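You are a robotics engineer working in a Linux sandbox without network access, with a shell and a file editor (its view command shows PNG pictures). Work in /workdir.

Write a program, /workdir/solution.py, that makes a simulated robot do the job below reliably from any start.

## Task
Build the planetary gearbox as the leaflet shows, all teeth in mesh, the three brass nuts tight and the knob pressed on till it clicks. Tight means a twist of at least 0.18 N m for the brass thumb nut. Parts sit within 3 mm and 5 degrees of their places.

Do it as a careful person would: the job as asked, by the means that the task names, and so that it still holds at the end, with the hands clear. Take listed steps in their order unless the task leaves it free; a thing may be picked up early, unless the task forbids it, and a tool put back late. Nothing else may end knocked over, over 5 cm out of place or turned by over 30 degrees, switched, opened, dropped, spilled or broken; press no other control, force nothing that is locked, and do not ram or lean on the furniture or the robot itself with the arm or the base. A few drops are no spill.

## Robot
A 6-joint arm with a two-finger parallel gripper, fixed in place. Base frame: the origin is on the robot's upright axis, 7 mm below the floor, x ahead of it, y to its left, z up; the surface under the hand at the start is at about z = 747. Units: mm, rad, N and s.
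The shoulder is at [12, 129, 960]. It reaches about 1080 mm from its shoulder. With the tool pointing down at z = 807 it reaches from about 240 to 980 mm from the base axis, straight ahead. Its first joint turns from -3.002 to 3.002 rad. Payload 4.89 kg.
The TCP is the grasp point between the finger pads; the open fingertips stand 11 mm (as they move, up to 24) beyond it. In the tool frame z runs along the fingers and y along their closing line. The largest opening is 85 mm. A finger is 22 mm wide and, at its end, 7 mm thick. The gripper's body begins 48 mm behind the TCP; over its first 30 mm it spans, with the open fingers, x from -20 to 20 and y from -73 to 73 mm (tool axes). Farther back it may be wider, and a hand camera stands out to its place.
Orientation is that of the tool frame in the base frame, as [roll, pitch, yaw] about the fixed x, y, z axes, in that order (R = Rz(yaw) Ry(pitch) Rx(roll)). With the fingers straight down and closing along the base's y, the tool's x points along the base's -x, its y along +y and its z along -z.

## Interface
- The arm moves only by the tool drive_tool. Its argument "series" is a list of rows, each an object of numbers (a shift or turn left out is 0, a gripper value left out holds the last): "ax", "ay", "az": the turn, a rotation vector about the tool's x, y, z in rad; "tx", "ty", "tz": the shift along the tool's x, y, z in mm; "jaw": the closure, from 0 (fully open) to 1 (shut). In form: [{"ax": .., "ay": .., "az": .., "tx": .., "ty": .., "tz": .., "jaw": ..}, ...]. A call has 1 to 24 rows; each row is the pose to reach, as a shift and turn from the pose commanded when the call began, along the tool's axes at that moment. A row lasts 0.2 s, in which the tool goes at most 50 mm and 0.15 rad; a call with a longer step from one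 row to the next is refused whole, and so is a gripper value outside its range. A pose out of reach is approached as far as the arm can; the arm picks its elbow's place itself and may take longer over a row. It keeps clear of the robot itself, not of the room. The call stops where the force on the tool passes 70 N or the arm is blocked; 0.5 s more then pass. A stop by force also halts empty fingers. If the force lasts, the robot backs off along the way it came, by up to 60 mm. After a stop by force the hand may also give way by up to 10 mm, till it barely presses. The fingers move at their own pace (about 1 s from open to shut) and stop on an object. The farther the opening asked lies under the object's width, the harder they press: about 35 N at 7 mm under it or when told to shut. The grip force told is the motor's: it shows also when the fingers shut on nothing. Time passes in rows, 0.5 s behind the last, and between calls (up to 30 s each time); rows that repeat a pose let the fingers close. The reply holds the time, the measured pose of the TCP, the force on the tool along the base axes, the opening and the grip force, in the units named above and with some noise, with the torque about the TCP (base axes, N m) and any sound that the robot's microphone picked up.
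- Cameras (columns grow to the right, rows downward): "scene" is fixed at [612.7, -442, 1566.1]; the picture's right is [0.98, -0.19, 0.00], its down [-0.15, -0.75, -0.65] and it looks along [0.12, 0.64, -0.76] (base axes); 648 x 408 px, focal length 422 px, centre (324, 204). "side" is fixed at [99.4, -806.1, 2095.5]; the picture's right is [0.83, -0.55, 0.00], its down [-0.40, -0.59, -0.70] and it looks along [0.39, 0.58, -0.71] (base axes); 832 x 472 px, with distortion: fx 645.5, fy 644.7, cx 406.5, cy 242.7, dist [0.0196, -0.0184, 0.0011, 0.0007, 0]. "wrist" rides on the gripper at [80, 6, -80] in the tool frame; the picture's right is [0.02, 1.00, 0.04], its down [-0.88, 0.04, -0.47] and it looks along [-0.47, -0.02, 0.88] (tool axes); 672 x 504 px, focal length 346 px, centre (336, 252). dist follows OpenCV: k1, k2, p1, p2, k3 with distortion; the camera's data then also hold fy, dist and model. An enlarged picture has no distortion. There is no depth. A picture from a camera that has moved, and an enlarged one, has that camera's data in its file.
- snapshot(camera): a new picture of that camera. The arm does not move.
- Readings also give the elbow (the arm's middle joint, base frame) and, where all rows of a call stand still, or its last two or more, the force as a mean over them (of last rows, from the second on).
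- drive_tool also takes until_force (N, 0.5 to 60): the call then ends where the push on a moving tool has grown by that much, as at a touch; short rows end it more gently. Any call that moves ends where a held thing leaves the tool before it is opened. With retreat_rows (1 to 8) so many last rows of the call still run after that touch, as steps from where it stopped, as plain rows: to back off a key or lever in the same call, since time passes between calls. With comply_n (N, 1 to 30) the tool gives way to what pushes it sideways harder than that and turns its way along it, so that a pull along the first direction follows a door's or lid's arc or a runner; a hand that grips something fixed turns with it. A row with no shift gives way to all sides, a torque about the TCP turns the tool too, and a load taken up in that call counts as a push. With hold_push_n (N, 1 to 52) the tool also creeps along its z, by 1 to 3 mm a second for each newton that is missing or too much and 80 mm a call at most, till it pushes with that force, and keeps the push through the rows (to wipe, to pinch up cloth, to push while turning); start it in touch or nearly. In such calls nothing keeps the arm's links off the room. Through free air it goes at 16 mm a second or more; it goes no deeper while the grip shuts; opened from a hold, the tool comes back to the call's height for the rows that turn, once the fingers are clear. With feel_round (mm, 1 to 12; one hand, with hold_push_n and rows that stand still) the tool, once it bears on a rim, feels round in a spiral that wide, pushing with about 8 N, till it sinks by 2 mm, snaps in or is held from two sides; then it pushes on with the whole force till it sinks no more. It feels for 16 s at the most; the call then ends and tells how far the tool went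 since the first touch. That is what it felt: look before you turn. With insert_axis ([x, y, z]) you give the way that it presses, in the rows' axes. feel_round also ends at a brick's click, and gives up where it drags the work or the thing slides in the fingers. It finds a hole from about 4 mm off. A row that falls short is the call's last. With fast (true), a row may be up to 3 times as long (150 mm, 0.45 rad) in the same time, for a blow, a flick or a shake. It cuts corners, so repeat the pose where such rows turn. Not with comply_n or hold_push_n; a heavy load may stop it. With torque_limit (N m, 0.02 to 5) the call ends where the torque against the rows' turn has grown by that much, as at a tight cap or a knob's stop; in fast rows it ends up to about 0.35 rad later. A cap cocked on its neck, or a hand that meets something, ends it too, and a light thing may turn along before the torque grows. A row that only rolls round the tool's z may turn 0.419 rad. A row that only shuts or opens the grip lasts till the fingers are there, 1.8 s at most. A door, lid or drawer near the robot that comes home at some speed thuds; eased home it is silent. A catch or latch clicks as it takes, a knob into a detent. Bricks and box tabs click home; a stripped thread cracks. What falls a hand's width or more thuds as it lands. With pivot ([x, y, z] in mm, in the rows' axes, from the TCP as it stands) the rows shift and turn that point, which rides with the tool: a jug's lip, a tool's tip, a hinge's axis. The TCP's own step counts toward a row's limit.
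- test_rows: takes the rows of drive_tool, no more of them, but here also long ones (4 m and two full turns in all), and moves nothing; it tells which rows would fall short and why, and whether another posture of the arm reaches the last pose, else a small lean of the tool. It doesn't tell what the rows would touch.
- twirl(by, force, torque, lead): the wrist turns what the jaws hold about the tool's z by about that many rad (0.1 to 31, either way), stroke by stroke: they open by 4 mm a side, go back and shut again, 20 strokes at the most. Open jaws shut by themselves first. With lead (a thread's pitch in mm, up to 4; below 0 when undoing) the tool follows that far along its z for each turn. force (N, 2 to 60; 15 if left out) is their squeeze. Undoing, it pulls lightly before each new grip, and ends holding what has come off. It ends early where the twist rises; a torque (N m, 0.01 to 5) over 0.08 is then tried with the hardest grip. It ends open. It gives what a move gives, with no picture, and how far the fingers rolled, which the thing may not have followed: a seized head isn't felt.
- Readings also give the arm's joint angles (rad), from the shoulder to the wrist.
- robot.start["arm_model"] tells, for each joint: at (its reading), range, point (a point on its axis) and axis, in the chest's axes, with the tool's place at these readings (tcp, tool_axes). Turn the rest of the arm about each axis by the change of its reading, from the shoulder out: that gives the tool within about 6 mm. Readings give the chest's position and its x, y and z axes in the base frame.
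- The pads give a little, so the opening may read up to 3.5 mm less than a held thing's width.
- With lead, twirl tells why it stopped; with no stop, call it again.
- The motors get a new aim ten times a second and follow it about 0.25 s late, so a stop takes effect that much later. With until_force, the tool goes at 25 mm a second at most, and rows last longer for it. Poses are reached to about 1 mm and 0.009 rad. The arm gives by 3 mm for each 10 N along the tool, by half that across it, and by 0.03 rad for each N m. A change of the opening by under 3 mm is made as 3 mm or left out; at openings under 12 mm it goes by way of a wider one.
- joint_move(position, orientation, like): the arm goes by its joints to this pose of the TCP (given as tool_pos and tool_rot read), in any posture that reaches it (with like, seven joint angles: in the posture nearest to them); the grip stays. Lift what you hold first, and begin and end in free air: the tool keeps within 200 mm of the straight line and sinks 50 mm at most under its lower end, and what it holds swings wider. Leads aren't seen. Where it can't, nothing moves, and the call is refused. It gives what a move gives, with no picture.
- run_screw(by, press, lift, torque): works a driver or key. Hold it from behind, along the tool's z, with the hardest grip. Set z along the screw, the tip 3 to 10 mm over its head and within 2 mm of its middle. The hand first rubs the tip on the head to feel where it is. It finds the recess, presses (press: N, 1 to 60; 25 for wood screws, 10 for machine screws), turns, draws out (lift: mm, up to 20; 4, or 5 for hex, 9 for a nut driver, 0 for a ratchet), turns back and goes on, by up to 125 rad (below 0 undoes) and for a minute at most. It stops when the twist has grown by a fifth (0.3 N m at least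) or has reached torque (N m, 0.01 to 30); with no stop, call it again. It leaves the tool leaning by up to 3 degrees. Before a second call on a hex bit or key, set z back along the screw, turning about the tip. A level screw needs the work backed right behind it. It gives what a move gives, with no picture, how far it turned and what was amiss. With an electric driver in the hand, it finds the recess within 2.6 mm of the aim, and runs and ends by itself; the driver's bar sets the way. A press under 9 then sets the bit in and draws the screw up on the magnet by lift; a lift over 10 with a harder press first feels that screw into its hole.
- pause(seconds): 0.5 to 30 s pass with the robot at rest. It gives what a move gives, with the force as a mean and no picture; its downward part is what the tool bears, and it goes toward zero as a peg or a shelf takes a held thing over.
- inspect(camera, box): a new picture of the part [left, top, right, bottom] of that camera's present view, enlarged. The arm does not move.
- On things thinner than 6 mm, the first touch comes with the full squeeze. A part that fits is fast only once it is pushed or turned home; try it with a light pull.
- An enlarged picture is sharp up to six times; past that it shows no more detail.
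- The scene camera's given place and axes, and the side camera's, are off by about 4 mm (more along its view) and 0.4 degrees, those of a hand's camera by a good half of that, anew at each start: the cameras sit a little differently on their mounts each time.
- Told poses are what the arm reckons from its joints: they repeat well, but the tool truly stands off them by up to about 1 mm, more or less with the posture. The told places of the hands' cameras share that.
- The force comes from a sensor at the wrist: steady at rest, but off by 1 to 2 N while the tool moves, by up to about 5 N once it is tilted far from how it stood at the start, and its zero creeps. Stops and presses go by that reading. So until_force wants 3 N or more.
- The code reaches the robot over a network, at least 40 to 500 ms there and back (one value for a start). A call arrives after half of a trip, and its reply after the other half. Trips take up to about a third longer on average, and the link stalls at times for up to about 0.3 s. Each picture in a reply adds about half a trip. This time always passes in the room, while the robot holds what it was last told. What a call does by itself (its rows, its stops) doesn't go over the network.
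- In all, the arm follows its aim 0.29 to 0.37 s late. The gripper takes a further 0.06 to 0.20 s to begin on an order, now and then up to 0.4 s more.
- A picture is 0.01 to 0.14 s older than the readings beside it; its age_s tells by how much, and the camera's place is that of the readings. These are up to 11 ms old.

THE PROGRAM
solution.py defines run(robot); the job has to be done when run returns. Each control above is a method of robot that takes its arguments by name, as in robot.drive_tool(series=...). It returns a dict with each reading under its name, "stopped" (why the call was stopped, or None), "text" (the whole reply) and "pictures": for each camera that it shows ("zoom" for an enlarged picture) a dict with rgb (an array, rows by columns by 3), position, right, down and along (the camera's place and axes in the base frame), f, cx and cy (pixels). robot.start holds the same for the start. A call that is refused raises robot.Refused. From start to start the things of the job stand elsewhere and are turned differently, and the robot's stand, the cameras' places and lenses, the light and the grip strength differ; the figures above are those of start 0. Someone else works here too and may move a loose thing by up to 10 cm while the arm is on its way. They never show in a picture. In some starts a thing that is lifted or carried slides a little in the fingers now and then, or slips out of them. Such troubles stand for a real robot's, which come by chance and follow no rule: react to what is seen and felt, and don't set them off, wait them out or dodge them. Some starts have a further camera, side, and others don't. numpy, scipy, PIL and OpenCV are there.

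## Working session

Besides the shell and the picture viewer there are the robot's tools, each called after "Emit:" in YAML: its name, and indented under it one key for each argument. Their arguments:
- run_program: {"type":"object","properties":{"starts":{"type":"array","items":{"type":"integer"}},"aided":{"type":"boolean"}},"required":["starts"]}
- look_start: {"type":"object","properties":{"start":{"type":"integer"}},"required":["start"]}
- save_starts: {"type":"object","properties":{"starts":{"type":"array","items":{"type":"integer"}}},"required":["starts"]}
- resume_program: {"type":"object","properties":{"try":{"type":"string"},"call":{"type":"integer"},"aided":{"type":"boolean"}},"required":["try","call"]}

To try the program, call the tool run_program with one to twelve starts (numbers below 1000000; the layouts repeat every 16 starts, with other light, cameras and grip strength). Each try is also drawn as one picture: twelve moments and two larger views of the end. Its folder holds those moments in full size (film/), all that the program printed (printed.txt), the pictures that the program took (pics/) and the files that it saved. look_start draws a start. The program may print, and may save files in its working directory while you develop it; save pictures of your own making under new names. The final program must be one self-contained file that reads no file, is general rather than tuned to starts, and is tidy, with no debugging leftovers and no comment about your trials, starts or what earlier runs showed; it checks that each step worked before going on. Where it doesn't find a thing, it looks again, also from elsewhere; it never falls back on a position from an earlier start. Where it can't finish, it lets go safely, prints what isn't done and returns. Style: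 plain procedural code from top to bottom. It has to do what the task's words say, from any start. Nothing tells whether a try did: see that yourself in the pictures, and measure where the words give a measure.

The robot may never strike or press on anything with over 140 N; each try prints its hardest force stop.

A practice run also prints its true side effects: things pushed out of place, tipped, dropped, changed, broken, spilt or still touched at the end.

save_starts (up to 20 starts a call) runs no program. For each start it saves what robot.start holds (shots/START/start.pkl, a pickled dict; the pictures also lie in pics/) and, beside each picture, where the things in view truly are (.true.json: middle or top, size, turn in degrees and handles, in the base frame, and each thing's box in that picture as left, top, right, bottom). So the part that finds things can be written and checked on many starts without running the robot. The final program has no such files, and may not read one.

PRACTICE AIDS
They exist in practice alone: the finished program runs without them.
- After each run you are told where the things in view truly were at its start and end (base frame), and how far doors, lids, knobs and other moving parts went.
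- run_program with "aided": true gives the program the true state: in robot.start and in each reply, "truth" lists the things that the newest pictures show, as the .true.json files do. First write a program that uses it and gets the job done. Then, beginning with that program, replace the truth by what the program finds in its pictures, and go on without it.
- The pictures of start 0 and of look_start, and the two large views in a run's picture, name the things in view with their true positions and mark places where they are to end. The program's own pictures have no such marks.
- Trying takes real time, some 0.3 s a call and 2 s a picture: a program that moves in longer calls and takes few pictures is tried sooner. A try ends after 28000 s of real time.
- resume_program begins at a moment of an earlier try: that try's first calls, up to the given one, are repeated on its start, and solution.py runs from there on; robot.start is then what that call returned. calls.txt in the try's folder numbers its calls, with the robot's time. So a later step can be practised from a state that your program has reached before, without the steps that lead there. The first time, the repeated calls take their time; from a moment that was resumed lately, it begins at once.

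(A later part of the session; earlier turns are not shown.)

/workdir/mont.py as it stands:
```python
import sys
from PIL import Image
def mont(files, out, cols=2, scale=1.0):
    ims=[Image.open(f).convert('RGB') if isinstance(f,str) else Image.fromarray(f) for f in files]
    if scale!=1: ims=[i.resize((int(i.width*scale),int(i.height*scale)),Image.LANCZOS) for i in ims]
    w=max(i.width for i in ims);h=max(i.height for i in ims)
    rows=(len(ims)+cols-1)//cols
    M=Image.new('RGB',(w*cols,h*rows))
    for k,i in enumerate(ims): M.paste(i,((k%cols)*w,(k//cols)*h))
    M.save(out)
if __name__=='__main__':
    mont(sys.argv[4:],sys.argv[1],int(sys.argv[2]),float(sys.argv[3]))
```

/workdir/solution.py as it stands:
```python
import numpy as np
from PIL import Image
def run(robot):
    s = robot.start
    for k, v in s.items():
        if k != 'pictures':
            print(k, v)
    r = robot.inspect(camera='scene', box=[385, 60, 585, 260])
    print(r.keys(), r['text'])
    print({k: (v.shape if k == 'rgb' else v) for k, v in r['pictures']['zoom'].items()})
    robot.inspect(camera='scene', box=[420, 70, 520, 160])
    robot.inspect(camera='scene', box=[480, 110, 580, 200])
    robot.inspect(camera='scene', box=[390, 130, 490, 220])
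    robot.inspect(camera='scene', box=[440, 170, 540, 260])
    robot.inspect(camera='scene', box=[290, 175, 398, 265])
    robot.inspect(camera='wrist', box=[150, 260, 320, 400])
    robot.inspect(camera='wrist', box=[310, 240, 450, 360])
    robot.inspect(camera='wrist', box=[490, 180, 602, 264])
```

View /workdir/tmp/a.png

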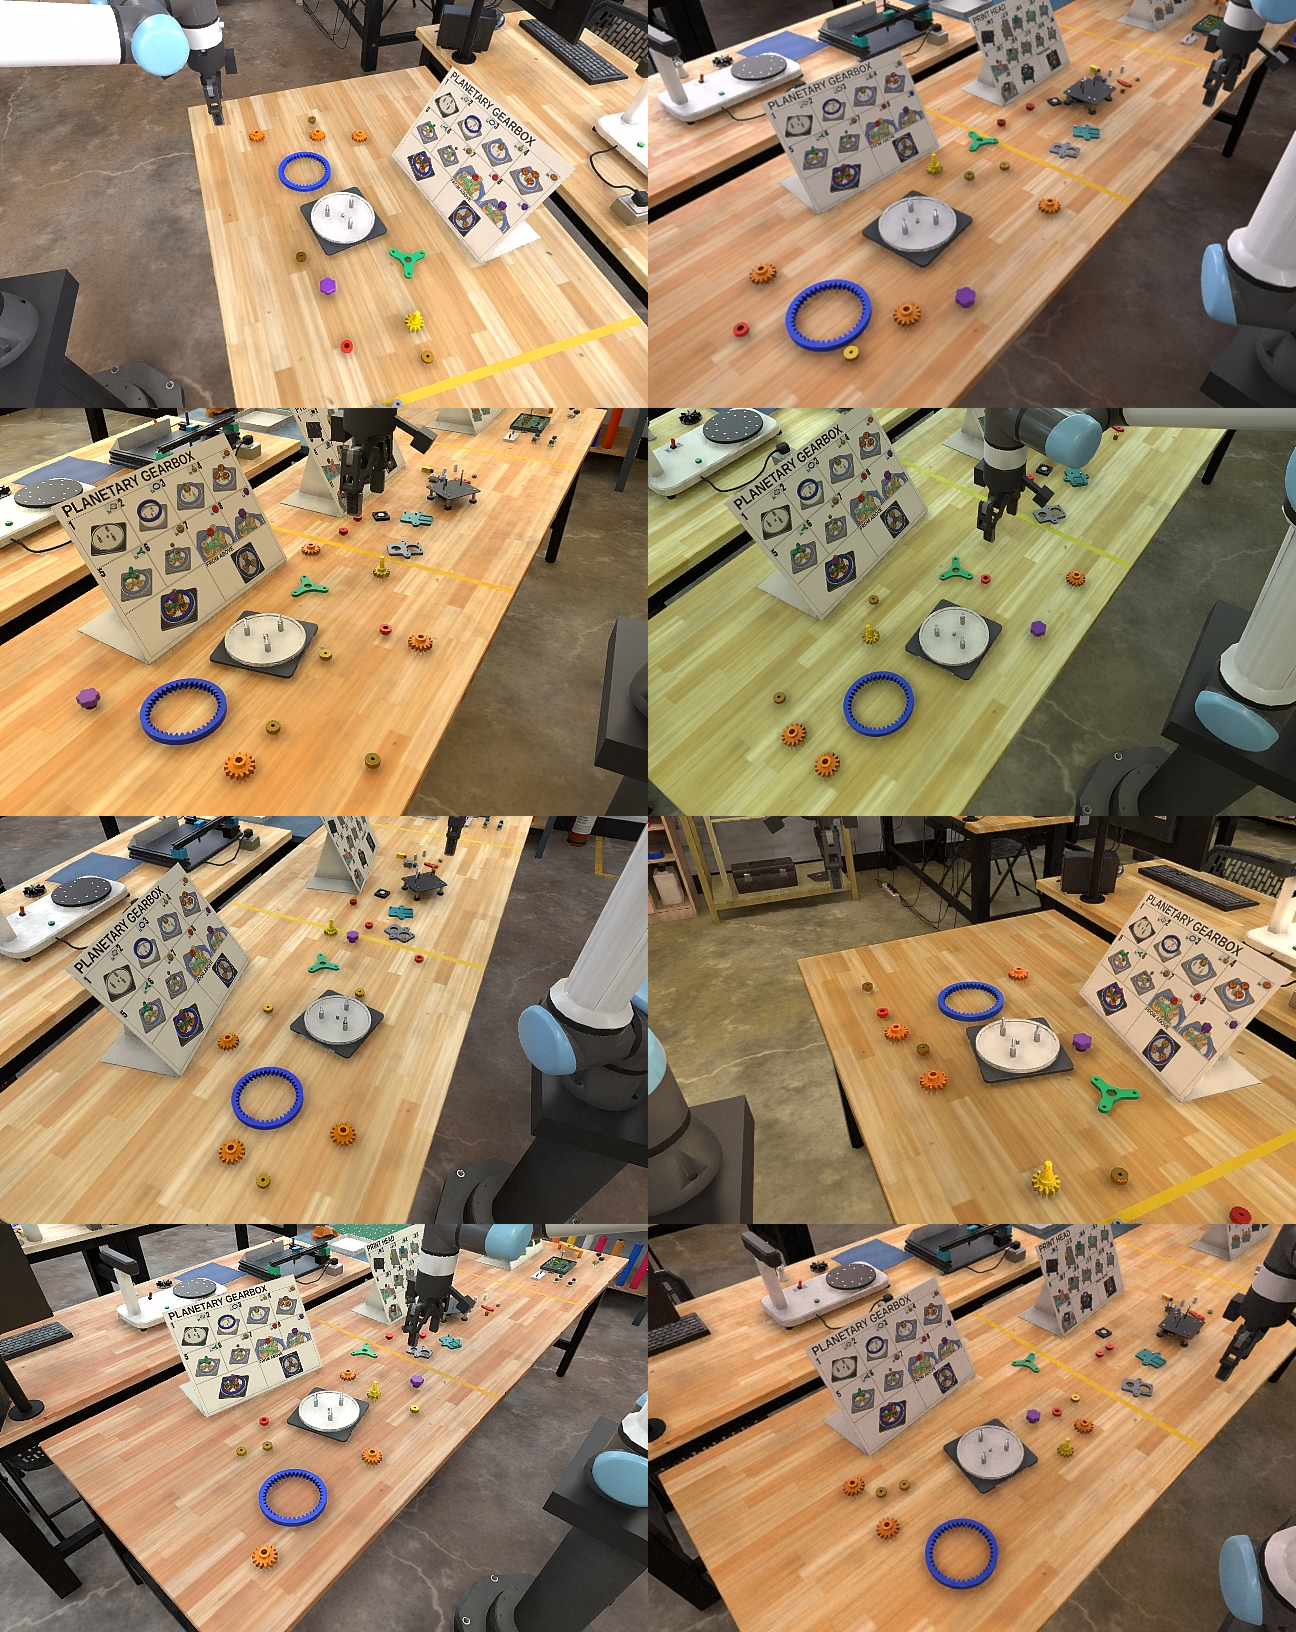

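View /workdir/tmp/b.png

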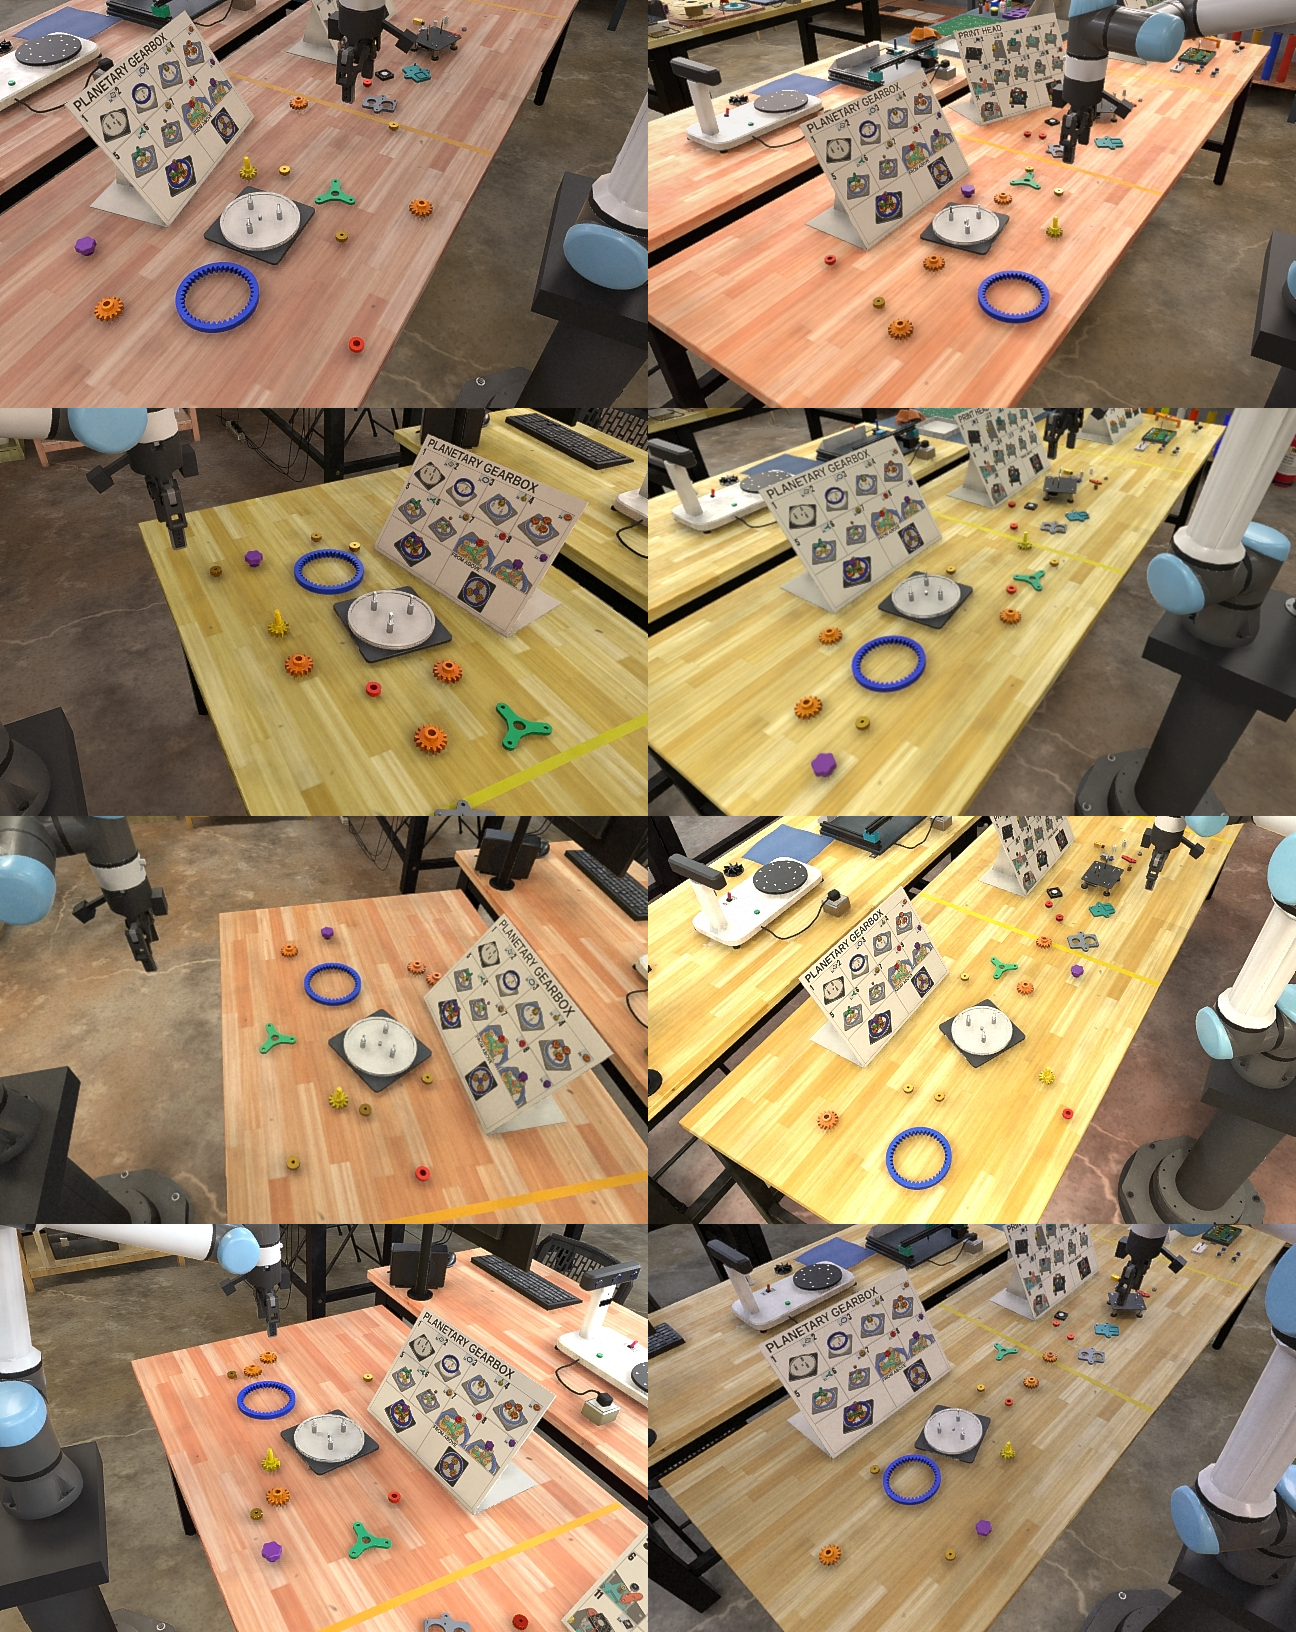

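```bash
cd /workdir; python3 - <<'EOF'
import json,glob,pickle,numpy as np
names=set()
for s in range(16):
    st=pickle.load(open(f'shots/{s}/start.pkl','rb'))
    T={}
    for f in glob.glob(f'shots/{s}/pics/*.true.json'):
        for x in json.load(open(f))['things']: T[(x['name'],tuple(x['centre']))]=x
    p0=np.array(st['arm_model']['point'][0])
    ours=[x for x in T.values() if x['name'] in('gearbox base','ring gear','sun gear','planet gear','planet carrier','shaft bush','brass thumb nut','drive knob')]
    names|={x['name'] for x in T.values()}
    rr=sorted([(round(np.hypot(*(np.array(x['centre'])-p0)[:2])),x['name'].split()[0]+x['name'].split()[-1][0]) for x in ours])
    b=[x for x in ours if x['name']=='gearbox base'][0]
    P=np.array([x['centre'][:2] for x in ours]); S=np.array([max(x['size'][:2])/2 for x in ours])
    D=np.linalg.norm(P[:,None]-P[None],axis=2)-S[:,None]-S[None]+np.eye(len(P))*1e3
    print(s,p0,len(ours),'base',round(np.hypot(*(np.array(b['centre'])-p0)[:2])),rr[0],rr[-3:],'gap',D.min().round(), np.round(st['joint angles'],2))
print(names)
print(st['arm_model'])
EOF
```

```text
0 [60.  0.  0.] 12 base 745 (610, 'brassn') [(881, 'planetg'), (921, 'brassn'), (968, 'planetg')] gap 36.0 [0.35 0.18 0.   1.67 1.85 1.57 0.35]
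1 [60.  0.  0.] 12 base 785 (587, 'planetg') [(907, 'planetc'), (1002, 'shaftb'), (1029, 'planetg')] gap 15.0 [-0.97 -0.01  0.    1.86  1.85  1.57 -0.97]
2 [60.  0.  0.] 12 base 719 (439, 'planetg') [(811, 'ringg'), (839, 'planetg'), (978, 'drivek')] gap 29.0 [-0.1   0.06  0.    1.66  1.71  1.57 -0.1 ]
3 [60.  0.  0.] 12 base 591 (422, 'drivek') [(809, 'planetg'), (877, 'planetg'), (920, 'brassn')] gap 31.0 [-0.23  0.16  0.    1.8   1.96  1.57 -0.23]
4 [60.  0.  0.] 12 base 547 (511, 'planetg') [(720, 'brassn'), (770, 'planetg'), (786, 'sung')] gap 20.0 [-0.98  0.    0.    1.72  1.73  1.57 -0.98]
5 [60.  0.  0.] 12 base 633 (439, 'planetg') [(735, 'planetc'), (750, 'drivek'), (860, 'planetg')] gap 22.0 [ 0.5  -0.12  0.    1.83  1.7   1.57  0.5 ]
6 [60.  0.  0.] 12 base 719 (515, 'brassn') [(830, 'brassn'), (875, 'shaftb'), (891, 'brassn')] gap 43.0 [-0.05  0.02  0.    1.85  1.87  1.57 -0.05]
7 [60.  0.  0.] 12 base 677 (554, 'sung') [(834, 'brassn'), (881, 'planetc'), (904, 'planetg')] gap 29.0 [-0.93 -0.21  0.    2.02  1.81  1.57 -0.92]
8 [60.  0.  0.] 12 base 659 (358, 'planetg') [(819, 'planetg'), (898, 'planetg'), (978, 'drivek')] gap 35.0 [-0.26  0.02  0.    1.85  1.87  1.57 -0.26]
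9 [60.  0.  0.] 12 base 751 (559, 'sung') [(828, 'drivek'), (847, 'brassn'), (993, 'shaftb')] gap 7.0 [-0.24  0.03  0.    1.88  1.91  1.57 -0.24]
10 [60.  0.  0.] 12 base 718 (503, 'planetg') [(773, 'planetc'), (857, 'brassn'), (870, 'brassn')] gap 22.0 [ 0.21 -0.24  0.    2.11  1.87  1.57  0.21]
11 [60.  0.  0.] 12 base 671 (449, 'brassn') [(842, 'drivek'), (859, 'planetg'), (870, 'planetg')] gap 31.0 [-0.46 -0.07  0.    1.86  1.8   1.57 -0.46]
12 [60.  0.  0.] 12 base 791 (560, 'planetc') [(919, 'drivek'), (1028, 'planetg'), (1046, 'planetg')] gap 16.0 [ 0.15 -0.27  0.    2.1   1.84  1.57  0.15]
13 [60.  0.  0.] 12 base 695 (491, 'shaftb') [(855, 'ringg'), (864, 'brassn'), (1055, 'planetg')] gap 47.0 [-0.91  0.    0.    1.87  1.88  1.57 -0.91]
14 [60.  0.  0.] 12 base 621 (426, 'brassn') [(716, 'shaftb'), (720, 'planetg'), (843, 'brassn')] gap 23.0 [0.11 0.18 0.   1.76 1.95 1.57 0.11]
15 [60.  0.  0.] 12 base 716 (548, 'drivek') [(841, 'planetc'), (846, 'brassn'), (879, 'planetg')] gap 16.0 [-0.84  0.14  0.    1.62  1.76  1.57 -0.84]
{'red thumb nut', 'ring gear', 'planet gear', 'sun gear', 'brass thumb nut', 'gearbox base', 'shaft bush', 'drive knob', 'extruder cover', 'extruder body', 'leaflet', 'planet carrier'}
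{'at': [-0.84317, 0.14015, 0.0, 1.62071, 1.76121, 1.57149, -0.84317], 'range': [[-2.96706, 2.96706], [-1.65806, 1.95477], [0.0, 0.0], [0.03491, 2.86234], [-1.15192, 4.76475], [-2.96706, 2.96706], [-3.05433, 3.05433]], 'point': [[60.0, 0.0, 0.0], [163.1, 91.8, 0.0], [163.1, 91.8, 0.0], [104.7, -39.7, 420.8], [360.7, -327.1, 346.8], [455.6, -242.7, 346.8], [522.1, -317.4, 246.8]], 'axis': [[0.0, 0.0, 1.0], [0.7467, 0.6651, 0.0], [0.0, 0.0, 0.0], [0.7467, 0.6651, 0.0], [-0.7467, -0.6651, 0.0], [-0.6651, 0.7467, -0.0004], [-0.0002, -0.0007, -1.0]], 'slides': [False, False, False, False, False, False, False], 'tcp': [522.0, -317.5, 104.8], 'tool_axes': [[-1.0, 0.0, 0.0002], [0.0, 1.0, -0.0007], [-0.0002, -0.0007, -1.0]]}
```

Emit:
save_starts:
  starts: [16,17,18,19,20,21,22,23,24,25,26,27,28,29,30,31,45,1005,77773,500012]

```text
shots/16: start.pkl, pics/000_scene.true.json, pics/000_wrist.true.json, pics/000_side.true.json
shots/17: start.pkl, pics/000_scene.true.json, pics/000_wrist.true.json, pics/000_side.true.json
shots/18: start.pkl, pics/000_scene.true.json, pics/000_wrist.true.json, pics/000_side.true.json
shots/19: start.pkl, pics/000_scene.true.json, pics/000_wrist.true.json, pics/000_side.true.json
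shots/20: start.pkl, pics/000_scene.true.json, pics/000_wrist.true.json, pics/000_side.true.json
shots/21: start.pkl, pics/000_scene.true.json, pics/000_wrist.true.json, pics/000_side.true.json
shots/22: start.pkl, pics/000_scene.true.json, pics/000_wrist.true.json, pics/000_side.true.json
shots/23: start.pkl, pics/000_scene.true.json, pics/000_wrist.true.json, pics/000_side.true.json
shots/24: start.pkl, pics/000_scene.true.json, pics/000_wrist.true.json, pics/000_side.true.json
shots/25: start.pkl, pics/000_scene.true.json, pics/000_wrist.true.json, pics/000_side.true.json
shots/26: start.pkl, pics/000_scene.true.json, pics/000_wrist.true.json, pics/000_side.true.json
shots/27: start.pkl, pics/000_scene.true.json, pics/000_wrist.true.json, pics/000_side.true.json
shots/28: start.pkl, pics/000_scene.true.json, pics/000_wrist.true.json, pics/000_side.true.json
shots/29: start.pkl, pics/000_scene.true.json, pics/000_wrist.true.json, pics/000_side.true.json
shots/30: start.pkl, pics/000_scene.true.json, pics/000_wrist.true.json, pics/000_side.true.json
shots/31: start.pkl, pics/000_scene.true.json, pics/000_wrist.true.json, pics/000_side.true.json
shots/45: start.pkl, pics/000_scene.true.json, pics/000_wrist.true.json, pics/000_side.true.json
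shots/1005: start.pkl, pics/000_scene.true.json, pics/000_wrist.true.json, pics/000_side.true.json
shots/77773: start.pkl, pics/000_scene.true.json, pics/000_wrist.true.json, pics/000_side.true.json
shots/500012: start.pkl, pics/000_scene.true.json, pics/000_wrist.true.json, pics/000_side.true.json
```

```bash
cd /workdir; cat > tr.py <<'EOF'
import json,glob,pickle,numpy as np
OURS=('gearbox base','ring gear','sun gear','planet gear','planet carrier','shaft bush','brass thumb nut','drive knob')
def load(s):
    st=pickle.load(open(f'shots/{s}/start.pkl','rb'))
    T={}
    for f in sorted(glob.glob(f'shots/{s}/pics/*.true.json')):
        for x in json.load(open(f))['things']: T.setdefault((x['name'],tuple(x['centre'])),x)
    return st,list(T.values())
EOF
python3 - <<'EOF'
from tr import *
for s in (13,29,45,1005,77773,12,28,500012):
    st,T=load(s)
    print(s,st['tool_pos'],list(st['pictures']),st['pictures']['scene']['position'])
    print('  ',[(x['name'].split()[-1][:4],*map(int,x['centre']),int(x['yaw']),int(x['size'][0])) for x in T if x['name'] in OURS][:13 if s in (13,29,12) else 5])
for s in list(range(32)):
    st,T=load(s)
    b=[x for x in T if x['name']=='gearbox base'][0]
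    print(s,b['centre'],b['size'][0],[(x['centre'],x['size'],x['yaw'],x['tilt'],x['foot_top_z']) for x in T if x['name']=='leaflet'], [ (x['name'],x['tilt']) for x in T if x['tilt'] and x['name'] in OURS], len(st['pictures']))
EOF
```

```text
13 [456.8, -293.4, 1025.4] ['scene', 'wrist', 'side'] [ 348.2 1029.4 1909.6]
   [('base', 733, 172, 764, 152, 171), ('gear', 705, 562, 742, 53, 148), ('gear', 524, 232, 760, -170, 40), ('gear', 713, -234, 746, 140, 49), ('gear', 691, -29, 746, 81, 49), ('gear', 946, 573, 746, 59, 49), ('carr', 794, -82, 739, -118, 88), ('bush', 441, 310, 742, -122, 25), ('nut', 738, 402, 743, -149, 24), ('nut', 863, 12, 743, -13, 24), ('nut', 818, 415, 743, -67, 24), ('knob', 578, -148, 748, 120, 38)]
29 [539.9, -23.1, 1006.2] ['scene', 'wrist', 'side'] [ 409.3  700.7 1715.9]
   [('base', 733, 172, 764, 152, 171), ('gear', 705, 563, 742, 53, 148), ('gear', 523, 232, 760, -170, 40), ('gear', 713, -234, 746, 140, 49), ('gear', 691, -29, 746, 81, 49), ('gear', 946, 574, 746, 59, 49), ('carr', 794, -81, 739, -118, 88), ('bush', 441, 310, 742, -122, 25), ('nut', 738, 403, 743, -149, 24), ('nut', 863, 12, 743, -13, 24), ('nut', 818, 416, 743, -67, 24), ('knob', 578, -148, 748, 120, 38)]
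45 [557.1, -63.8, 1060.3] ['scene', 'wrist', 'side'] [ 406.2  869.1 1579.3]
   [('base', 733, 172, 764, 152, 171), ('gear', 705, 562, 742, 53, 148), ('gear', 524, 232, 760, -170, 40), ('gear', 713, -234, 746, 140, 49), ('gear', 691, -29, 746, 81, 49)]
1005 [463.3, -177.0, 1043.1] ['scene', 'wrist', 'side'] [ 160.7  792.8 1500.5]
   [('base', 733, 172, 764, 152, 171), ('gear', 705, 563, 742, 53, 148), ('gear', 523, 232, 760, -170, 40), ('gear', 713, -234, 746, 140, 49), ('gear', 691, -29, 746, 81, 49)]
77773 [503.8, -198.6, 1052.0] ['scene', 'wrist', 'side'] [ 149.8  800.5 1979.9]
   [('base', 733, 172, 764, 152, 171), ('gear', 705, 563, 742, 53, 148), ('gear', 523, 232, 760, -170, 40), ('gear', 713, -234, 746, 140, 49), ('gear', 691, -29, 746, 81, 49)]
12 [400.6, 188.3, 1024.3] ['scene', 'wrist', 'side'] [ 576.2 -490.2 1537.2]
   [('base', 848, 64, 771, -156, 181), ('gear', 791, 302, 748, -12, 156), ('gear', 718, -52, 766, -171, 43), ('gear', 700, 464, 751, 56, 51), ('gear', 1074, 255, 751, -78, 51), ('gear', 1039, 313, 751, -107, 51), ('carr', 602, 142, 744, 131, 93), ('bush', 834, -244, 748, 74, 27), ('nut', 598, -169, 748, 70, 26), ('nut', 766, -90, 748, -7, 26), ('nut', 925, -46, 748, 119, 26), ('knob', 825, 510, 754, 28, 40)]
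28 [425.8, -159.0, 1067.6] ['scene', 'wrist', 'side'] [ 384.5  752.4 1493.6]
   [('base', 848, 64, 771, -156, 181), ('gear', 791, 302, 748, -12, 156), ('gear', 718, -52, 766, -171, 43), ('gear', 700, 465, 751, 57, 51), ('gear', 1074, 256, 751, -78, 51)]
500012 [454.3, 7.2, 1000.5] ['scene', 'wrist', 'side'] [ 259.7  757.2 1375.9]
   [('base', 848, 64, 771, -156, 181), ('gear', 791, 302, 748, -12, 156), ('gear', 718, -52, 766, -171, 43), ('gear', 700, 465, 751, 57, 51), ('gear', 1074, 256, 751, -78, 51)]
0 [782.0, 184.0, 775.0] 166.0 [] [] 3
1 [812.0, 226.0, 777.0] 188.0 [] [] 3
2 [771.0, 107.0, 774.0] 167.0 [] [] 3
3 [631.0, 152.0, 767.0] 164.0 [([1023.0, 50.0, 880.0], [445.0, 204.0, 281.0], -89.0, 0, [740.0, 1021.0])] [] 3
4 [606.0, -25.0, 770.0] 168.0 [] [] 3
5 [676.0, 144.0, 777.0] 181.0 [] [] 3
6 [748.0, 210.0, 763.0] 185.0 [] [] 3
7 [733.0, 73.0, 766.0] 171.0 [] [] 3
8 [700.0, 155.0, 776.0] 170.0 [] [] 3
9 [811.0, 17.0, 761.0] 169.0 [] [('brass thumb nut', 7)] 3
10 [768.0, 119.0, 768.0] 183.0 [] [] 3
11 [676.0, 265.0, 761.0] 183.0 [] [] 3
12 [848.0, 64.0, 771.0] 181.0 [] [] 3
13 [733.0, 172.0, 764.0] 171.0 [] [] 3
14 [680.0, 28.0, 766.0] 177.0 [] [] 3
15 [773.0, 65.0, 766.0] 164.0 [] [] 3
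16 [782.0, 184.0, 775.0] 166.0 [] [] 3
17 [812.0, 226.0, 777.0] 188.0 [] [] 3
18 [771.0, 107.0, 774.0] 167.0 [] [] 3
19 [631.0, 152.0, 767.0] 164.0 [] [] 3
20 [606.0, -25.0, 770.0] 168.0 [([989.0, 40.0, 876.0], [425.0, 195.0, 269.0], -84.0, 0, [742.0, 1010.0])] [] 3
21 [676.0, 144.0, 777.0] 181.0 [] [] 3
22 [748.0, 210.0, 763.0] 185.0 [] [] 3
23 [733.0, 73.0, 766.0] 171.0 [] [] 3
24 [700.0, 155.0, 776.0] 170.0 [] [] 3
25 [811.0, 17.0, 761.0] 169.0 [] [('brass thumb nut', 7)] 3
26 [768.0, 119.0, 768.0] 183.0 [] [] 3
27 [676.0, 265.0, 761.0] 183.0 [] [] 3
28 [848.0, 64.0, 771.0] 181.0 [] [] 3
29 [733.0, 172.0, 764.0] 171.0 [] [] 3
30 [680.0, 28.0, 766.0] 177.0 [] [] 3
31 [773.0, 64.0, 766.0] 164.0 [] [] 3
```

```bash
cd /workdir; mkdir -p exp; cat > exp/lib0.py <<'EOF'
import numpy as np, cv2, pickle
from scipy.spatial.transform import Rotation as Rot
S = {}
def down(yaw=0.0, tilt=0.0):
    return Rot.from_euler('z', yaw).as_matrix() @ Rot.from_euler('y', -tilt).as_matrix() @ np.diag([-1., 1, -1])
def note(r):
    if 'tool_pos' in r:
        S['p'] = np.array(r['tool_pos'], float); S['R'] = Rot.from_euler('xyz', r['tool_rot']).as_matrix(); S['r'] = r
    return r
def rows_to(p, R, step=45., astep=0.14, jaw=None):
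    t = S['R'].T @ (np.array(p, float) - S['p']); a = Rot.from_matrix(S['R'].T @ R).as_rotvec()
    n = int(max(1, np.ceil(np.linalg.norm(t) / step), np.ceil(np.linalg.norm(a) / astep)))
    rows = []
    for k in range(1, n + 1):
        row = dict(zip(('tx', 'ty', 'tz', 'ax', 'ay', 'az'), map(float, np.r_[t, a] * k / n)))
        if jaw is not None: row['jaw'] = jaw
        rows.append(row)
    return rows
def move(robot, p, R=None, jaw=None, step=45., **kw):
    R = S['R'] if R is None else R
    for _ in range(6):
        rows = rows_to(p, R, step=step, jaw=jaw)
        r = note(robot.drive_tool(series=rows[:24], **kw))
        if len(rows) <= 24 or r['stopped']: break
    return r
def proj(c, P):
    d = np.asarray(P, float) - c['position']
    z = d @ c['along']
    return np.stack([c['cx'] + c['f'] * (d @ c['right']) / z, c['cy'] + c['f'] * (d @ c['down']) / z], -1)
def init(robot):
    note(robot.start); w = robot.start['pictures']['wrist']
    S['cam'] = dict(position=S['R'].T @ (w['position'] - S['p']), f=w['f'], cx=w['cx'], cy=w['cy'], **{k: S['R'].T @ w[k] for k in ('right', 'down', 'along')})
def camnow():
    c = dict(S['cam'])
    c['position'] = S['p'] + S['R'] @ c['position']
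    for k in ('right', 'down', 'along'): c[k] = S['R'] @ c[k]
    return c
LOG = []
def zoom(robot, P, half, tag='', camera='wrist'):
    c = camnow() if camera == 'wrist' else robot.start['pictures'][camera]
    H, W = robot.start['pictures'][camera]['rgb'].shape[:2]
    u, v = proj(c, P); h = max(H / 12, half * c['f'] / ((np.array(P) - c['position']) @ c['along'])); h = min(h, H / 2); w = h * W / H
    u = np.clip(u, w, W - w); v = np.clip(v, h, H - h)
    r = robot.inspect(camera=camera, box=[int(round(x)) for x in (u - w, v - h, u + w, v + h)])
    pic = dict(r['pictures']['zoom']); pic['tp'] = S['p'].copy(); pic['tR'] = S['R'].copy(); pic['tag'] = tag; pic['truth'] = r.get('truth'); pic['r'] = {k: v for k, v in S['r'].items() if k not in ('pictures', 'truth')}
    LOG.append(pic)
    return pic
def save():
    pickle.dump(LOG, open('log.pkl', 'wb'))
def show(tag, r):
    print(tag, 't', r.get('time'), r.get('tool_pos'), r.get('tool_rot'), 'F', r.get('contact_force'), 'M', r.get('moment'), 'op', r.get('opening'), r.get('grip_force'), r['stopped'], {k: v for k, v in r.items() if k not in ('time', 'tool_pos', 'tool_rot', 'contact_force', 'moment', 'opening', 'grip_force', 'stopped', 'text', 'pictures', 'truth', 'joint angles', 'elbow', 'chest position', 'chest axes')} or '')
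EOF
cat > exp/e1.py <<'EOF'
def run(robot):
    init(robot)
    T = robot.start['truth']
    def get(n, k=0): return [t for t in T if t['name'] == n][k]
    first = True
    for t in (get('planet gear', 1), get('ring gear'), get('gearbox base'), get('brass thumb nut', 1), get('drive knob'), get('shaft bush'), get('sun gear'), get('planet carrier')):
        c = np.array(t['centre']); big = t['size'][0] > 100
        yaws = (0, 1.5, 2.6, -1.5, -2.6) if t['name'] == 'gearbox base' else (0, 1.5, -1.5)
        for yaw in yaws:
            p = np.r_[c[:2], t['foot_top_z'][1] + (70 if big else 30)]
            if big: p[:2] -= 30 * np.array([np.cos(yaw), np.sin(yaw)])
            if yaw == 0:
                move(robot, np.r_[S['p'][:2], 880]); move(robot, np.r_[p[:2], 880], down(yaw))
            r = move(robot, p, down(yaw))
            if first: print(r['text'], list(r['pictures'])); first = False
            print(t['name'], yaw, (S['p'] - p).round(2), Rot.from_matrix(down(yaw).T @ S['R']).as_rotvec().round(4), r['time'], r['stopped'])
            pic = zoom(robot, c, max(t['size']) * 0.62, t['name'])
            print('    ', (S['R'].T @ (pic['position'] - S['p'])).round(2), (S['R'].T @ pic['along']).round(4))
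        R = down(0, 0.6)
        d = R @ S['cam']['along']
        p = c - d * (260 if big else 190) - R @ S['cam']['position']
        p[2] = max(p[2], 830)
        move(robot, np.r_[S['p'][:2], 880], down(0)); r = move(robot, p, R)
        zoom(robot, c, max(t['size']) * 0.55, t['name'])
    save()
EOF
cat exp/lib0.py exp/e1.py > solution.py
```

```text
(no output)
```

Emit:
run_program:
  starts: [0]
  aided: true

```text
start 0: the program ran to its end; ended at 157 s after 92 calls; force stops 0; side effects: none; picture: runs/004_start0/film.png
truly, at the start (base frame, mm): gearbox base middle [782.0, 184.0, 775.0], turned -166.0 degrees; ring gear middle [716.0, 368.0, 754.0], turned -80.0 degrees; sun gear middle [867.0, -109.0, 771.0], turned 48.0 degrees; planet gear middle [900.0, 482.0, 757.0], turned 95.0 degrees; planet gear middle [601.0, 541.0, 757.0], turned 101.0 degrees; planet gear middle [778.0, 510.0, 757.0], turned 169.0 degrees; planet carrier middle [900.0, 30.0, 751.0], turned 165.0 degrees; shaft bush middle [718.0, -134.0, 754.0], turned 102.0 degrees; brass thumb nut middle [775.0, 581.0, 754.0], turned 39.0 degrees; brass thumb nut middle [663.0, 91.0, 754.0], turned -145.0 degrees; brass thumb nut middle [867.0, -184.0, 754.0], turned 35.0 degrees; drive knob middle [707.0, 0.0, 760.0], turned 141.0 degrees
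truly, at the end (base frame, mm): gearbox base middle [782.0, 184.0, 775.0], turned -166.0 degrees; ring gear middle [716.0, 368.0, 754.0], turned -80.0 degrees; sun gear middle [867.0, -109.0, 771.0], turned 48.0 degrees; planet gear middle [900.0, 482.0, 757.0], turned 95.0 degrees; planet gear middle [601.0, 541.0, 757.0], turned 101.0 degrees; planet gear middle [778.0, 510.0, 757.0], turned 169.0 degrees; planet carrier middle [900.0, 30.0, 751.0], turned 165.0 degrees; shaft bush middle [718.0, -134.0, 754.0], turned 102.0 degrees; brass thumb nut middle [775.0, 581.0, 754.0], turned 39.0 degrees; brass thumb nut middle [663.0, 91.0, 754.0], turned -145.0 degrees; brass thumb nut middle [867.0, -184.0, 754.0], turned 35.0 degrees; drive knob middle [707.0, 0.0, 760.0], turned 141.0 degrees; leaflet middle [1104.0, 213.0, 872.0], turned -77.0 degrees; extruder cover middle [772.0, -288.0, 754.0], turned -114.0 degrees; red thumb nut middle [939.0, -342.0, 754.0], turned -56.0 degrees; red thumb nut middle [988.0, -362.0, 754.0], turned -137.0 degrees
3 -0.0206  0.8834]
gearbox base 0 [-0.1 -0.4 -0.1] [ 0.0006 -0.002  -0.0026] 45.4 None
     [ 78.22   5.75 -81.46] [-0.4714 -0.0192  0.8818]
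gearbox base 1.5 [0.52 0.62 0.1 ] [-0.0046 -0.003   0.0024] 48.7 None
     [ 78.36   5.74 -81.11] [-0.471  -0.0221  0.8818]
gearbox base 2.6 [-0.61 -0.43 -0.2 ] [ 0.0006  0.003  -0.0036] 51.4 None
     [ 78.42   5.47 -81.27] [-0.4699 -0.0239  0.8824]
gearbox base -1.5 [ 20.72 -32.02  -0.3 ] [-0.0098 -0.0041  1.6536] 53.6 None
     [ 78.29   5.56 -81.34] [-0.4709 -0.0236  0.8819]
gearbox base -2.6 [ -7.21 -16.57  -0.3 ] [-8.900e-03 -4.000e-04  5.556e-01] 54.8 None
     [ 78.34   6.   -81.29] [-0.4689 -0.0228  0.8829]
brass thumb nut 0 [-0.2 -0.1 -0.3] [ 0.0016  0.004  -0.0056] 66.8 None
     [ 78.49   5.91 -80.9 ] [-0.4722 -0.0199  0.8813]
brass thumb nut 1.5 [-0.3 -0.1 -0.1] [ 0.0006  0.002  -0.0016] 70.2 None
     [ 78.44   5.65 -80.85] [-0.4713 -0.0224  0.8818]
brass thumb nut -1.5 [ 0.1 -0.4  0.2] [0.0036 0.002  0.0026] 75.6 None
     [ 78.52   5.96 -81.17] [-0.4694 -0.0198  0.8827]
drive knob 0 [ 0.4 -0.  -0.1] [-0.0036 -0.002   0.0004] 85.4 None
     [ 78.54   5.76 -81.14] [-0.4705 -0.0206  0.8821]
drive knob 1.5 [-0.8  0.1 -0.1] [0.0006 0.002  0.0044] 88.7 None
     [ 78.4    5.49 -81.45] [-0.4723 -0.0224  0.8812]
drive knob -1.5 [ 0.2 -0.2  0.3] [0.0046 0.     0.0006] 94.2 None
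     [ 78.25   5.93 -81.23] [-0.4691 -0.0201  0.8829]
shaft bush 0 [ 0.4 -0.6 -0.8] [ 0.0056 -0.002  -0.0016] 103.8 None
     [ 78.33   6.07 -81.19] [-0.4717 -0.0202  0.8816]
shaft bush 1.5 [0.5 0.  0.3] [ 0.0036 -0.003   0.0004] 107.1 None
     [ 78.7    5.91 -81.56] [-0.4722 -0.0232  0.8811]
shaft bush -1.5 [ 0.   0.4 -0.1] [-0.0004 -0.004   0.0046] 112.7 None
     [ 78.19   5.44 -81.41] [-0.4683 -0.0211  0.8833]
sun gear 0 [ 0.5 -0.8  0.7] [-0.0036 -0.005   0.0016] 122.4 None
     [ 78.3    5.87 -81.27] [-0.4717 -0.021   0.8815]
sun gear 1.5 [-0.1 -0.1 -0.3] [ 0.0016  0.003  -0.0056] 125.7 None
     [ 78.58   5.58 -81.27] [-0.4715 -0.0207  0.8816]
sun gear -1.5 [-0.4  0.3  0.1] [0.0056 0.003  0.0006] 131.2 None
     [ 78.4    5.74 -81.6 ] [-0.4685 -0.0197  0.8832]
planet carrier 0 [ 0.4  0.9 -0.6] [0.0016 0.002  0.0006] 142.5 None
     [ 78.47   5.52 -81.55] [-0.4716 -0.0196  0.8816]
planet carrier 1.5 [ 0.2 -0.3  0.2] [-0.0006  0.     -0.0006] 145.8 None
     [ 78.19   5.78 -81.6 ] [-0.4707 -0.0208  0.8821]
planet carrier -1.5 [-0.2  0.2  0.4] [-0.0046  0.002   0.0016] 151.3 None
     [ 78.27   5.79 -81.02] [-0.4703 -0.02    0.8823]
```

```bash
cd /workdir; head -c 1500 runs/004_start0/printed.txt; ls runs/004_start0; python3 - <<'EOF'
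import pickle
from mont import mont
L=pickle.load(open('runs/004_start0/log.pkl','rb'))
print([(i,l['tag']) for i,l in enumerate(L)])
mont([L[i]['rgb'] for i in (0,3,8,13,14,17)],'tmp/a.png',2)
mont([L[i]['rgb'] for i in (18,21,22,25,26,29)],'tmp/b.png',2)
mont([L[i]['rgb'] for i in (27,28,30,33,4,7)],'tmp/c.png',2)
EOF
```

```text
time: 6.4
tool_pos: [601.3, 540.5, 798.7]
tool_rot: [-3.141, 0.002, -3.14]
contact_force: [0.0, 0.0, 0.2]
moment: [0.0, -0.02, 0.01]
opening: 85.0
grip_force: 0.1
joint angles: [0.609, 0.843, 0.0, 1.271, 2.115, 1.573, 0.607]
elbow: [316.1, 186.9, 1243.0]
joints allow a turn about the tool's z of: [2.443, -3.665]
chest position: [-0.0, -0.1, 960.0]
chest axes: [[1.0, 0.0, 0.0], [0.0, 1.0, 0.0], [0.0, 0.0, 1.0]] []
planet gear 0 [ 0.3 -0.5  0.7] [ 0.0006 -0.002  -0.0016] 6.4 None
     [ 78.33   5.58 -81.36] [-0.4707 -0.0199  0.8821]
planet gear 1.5 [-0.2  0.4 -1.1] [-0.0016 -0.002   0.0024] 9.7 None
     [ 78.36   5.8  -81.25] [-0.4714 -0.0217  0.8816]
planet gear -1.5 [0.  0.3 0.9] [ 0.0016 -0.004   0.0046] 15.2 None
     [ 78.38   5.49 -81.22] [-0.4684 -0.0207  0.8832]
ring gear 0 [ 1.2 -1.4  0. ] [ 0.0006 -0.004  -0.0056] 26.9 None
     [ 78.44   5.89 -81.22] [-0.4709 -0.0199  0.882 ]
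ring gear 1.5 [-0.38  0.42  0.4 ] [-0.0036 -0.005  -0.0016] 30.1 None
     [ 78.68   6.04 -81.07] [-0.4717 -0.0228  0.8815]
ring gear -1.5 [-0.38  0.28 -0.2 ] [ 0.0016 -0.004   0.0046] 35.6 None
     [ 78.24   5.98 -81.42] [-0.4683 -0.0206  0.8834]
gearbox base 0 [-0.1 -0.4 -0.1] [ 0.0006 -0.002  -0.0026] 45.4 None
     [ 78.22   5.75 -81.46] [-0.4714 -0.0192  0.8818]
gearbox base 1.5 [0.52 0.62 0.1 ] [-0.0046 -0.003   0.0024] 48.7 None
     [ 78.36   5.74 -81.11] [-0.471  -0.0221  0.8818]
gearbox base 2.6 [-0.61 -0.43 -0.2 ] [ 0.0006  0.003  -0.0036] 51.4 None
     [ 78.42   5.47 -81.27] [-0.4calls.txt
film
film.png
log.pkl
pics
printed.txt
solution.py
[(0, 'planet gear'), (1, 'planet gear'), (2, 'planet gear'), (3, 'planet gear'), (4, 'ring gear'), (5, 'ring gear'), (6, 'ring gear'), (7, 'ring gear'), (8, 'gearbox base'), (9, 'gearbox base'), (10, 'gearbox base'), (11, 'gearbox base'), (12, 'gearbox base'), (13, 'gearbox base'), (14, 'brass thumb nut'), (15, 'brass thumb nut'), (16, 'brass thumb nut'), (17, 'brass thumb nut'), (18, 'drive knob'), (19, 'drive knob'), (20, 'drive knob'), (21, 'drive knob'), (22, 'shaft bush'), (23, 'shaft bush'), (24, 'shaft bush'), (25, 'shaft bush'), (26, 'sun gear'), (27, 'sun gear'), (28, 'sun gear'), (29, 'sun gear'), (30, 'planet carrier'), (31, 'planet carrier'), (32, 'planet carrier'), (33, 'planet carrier')]
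```

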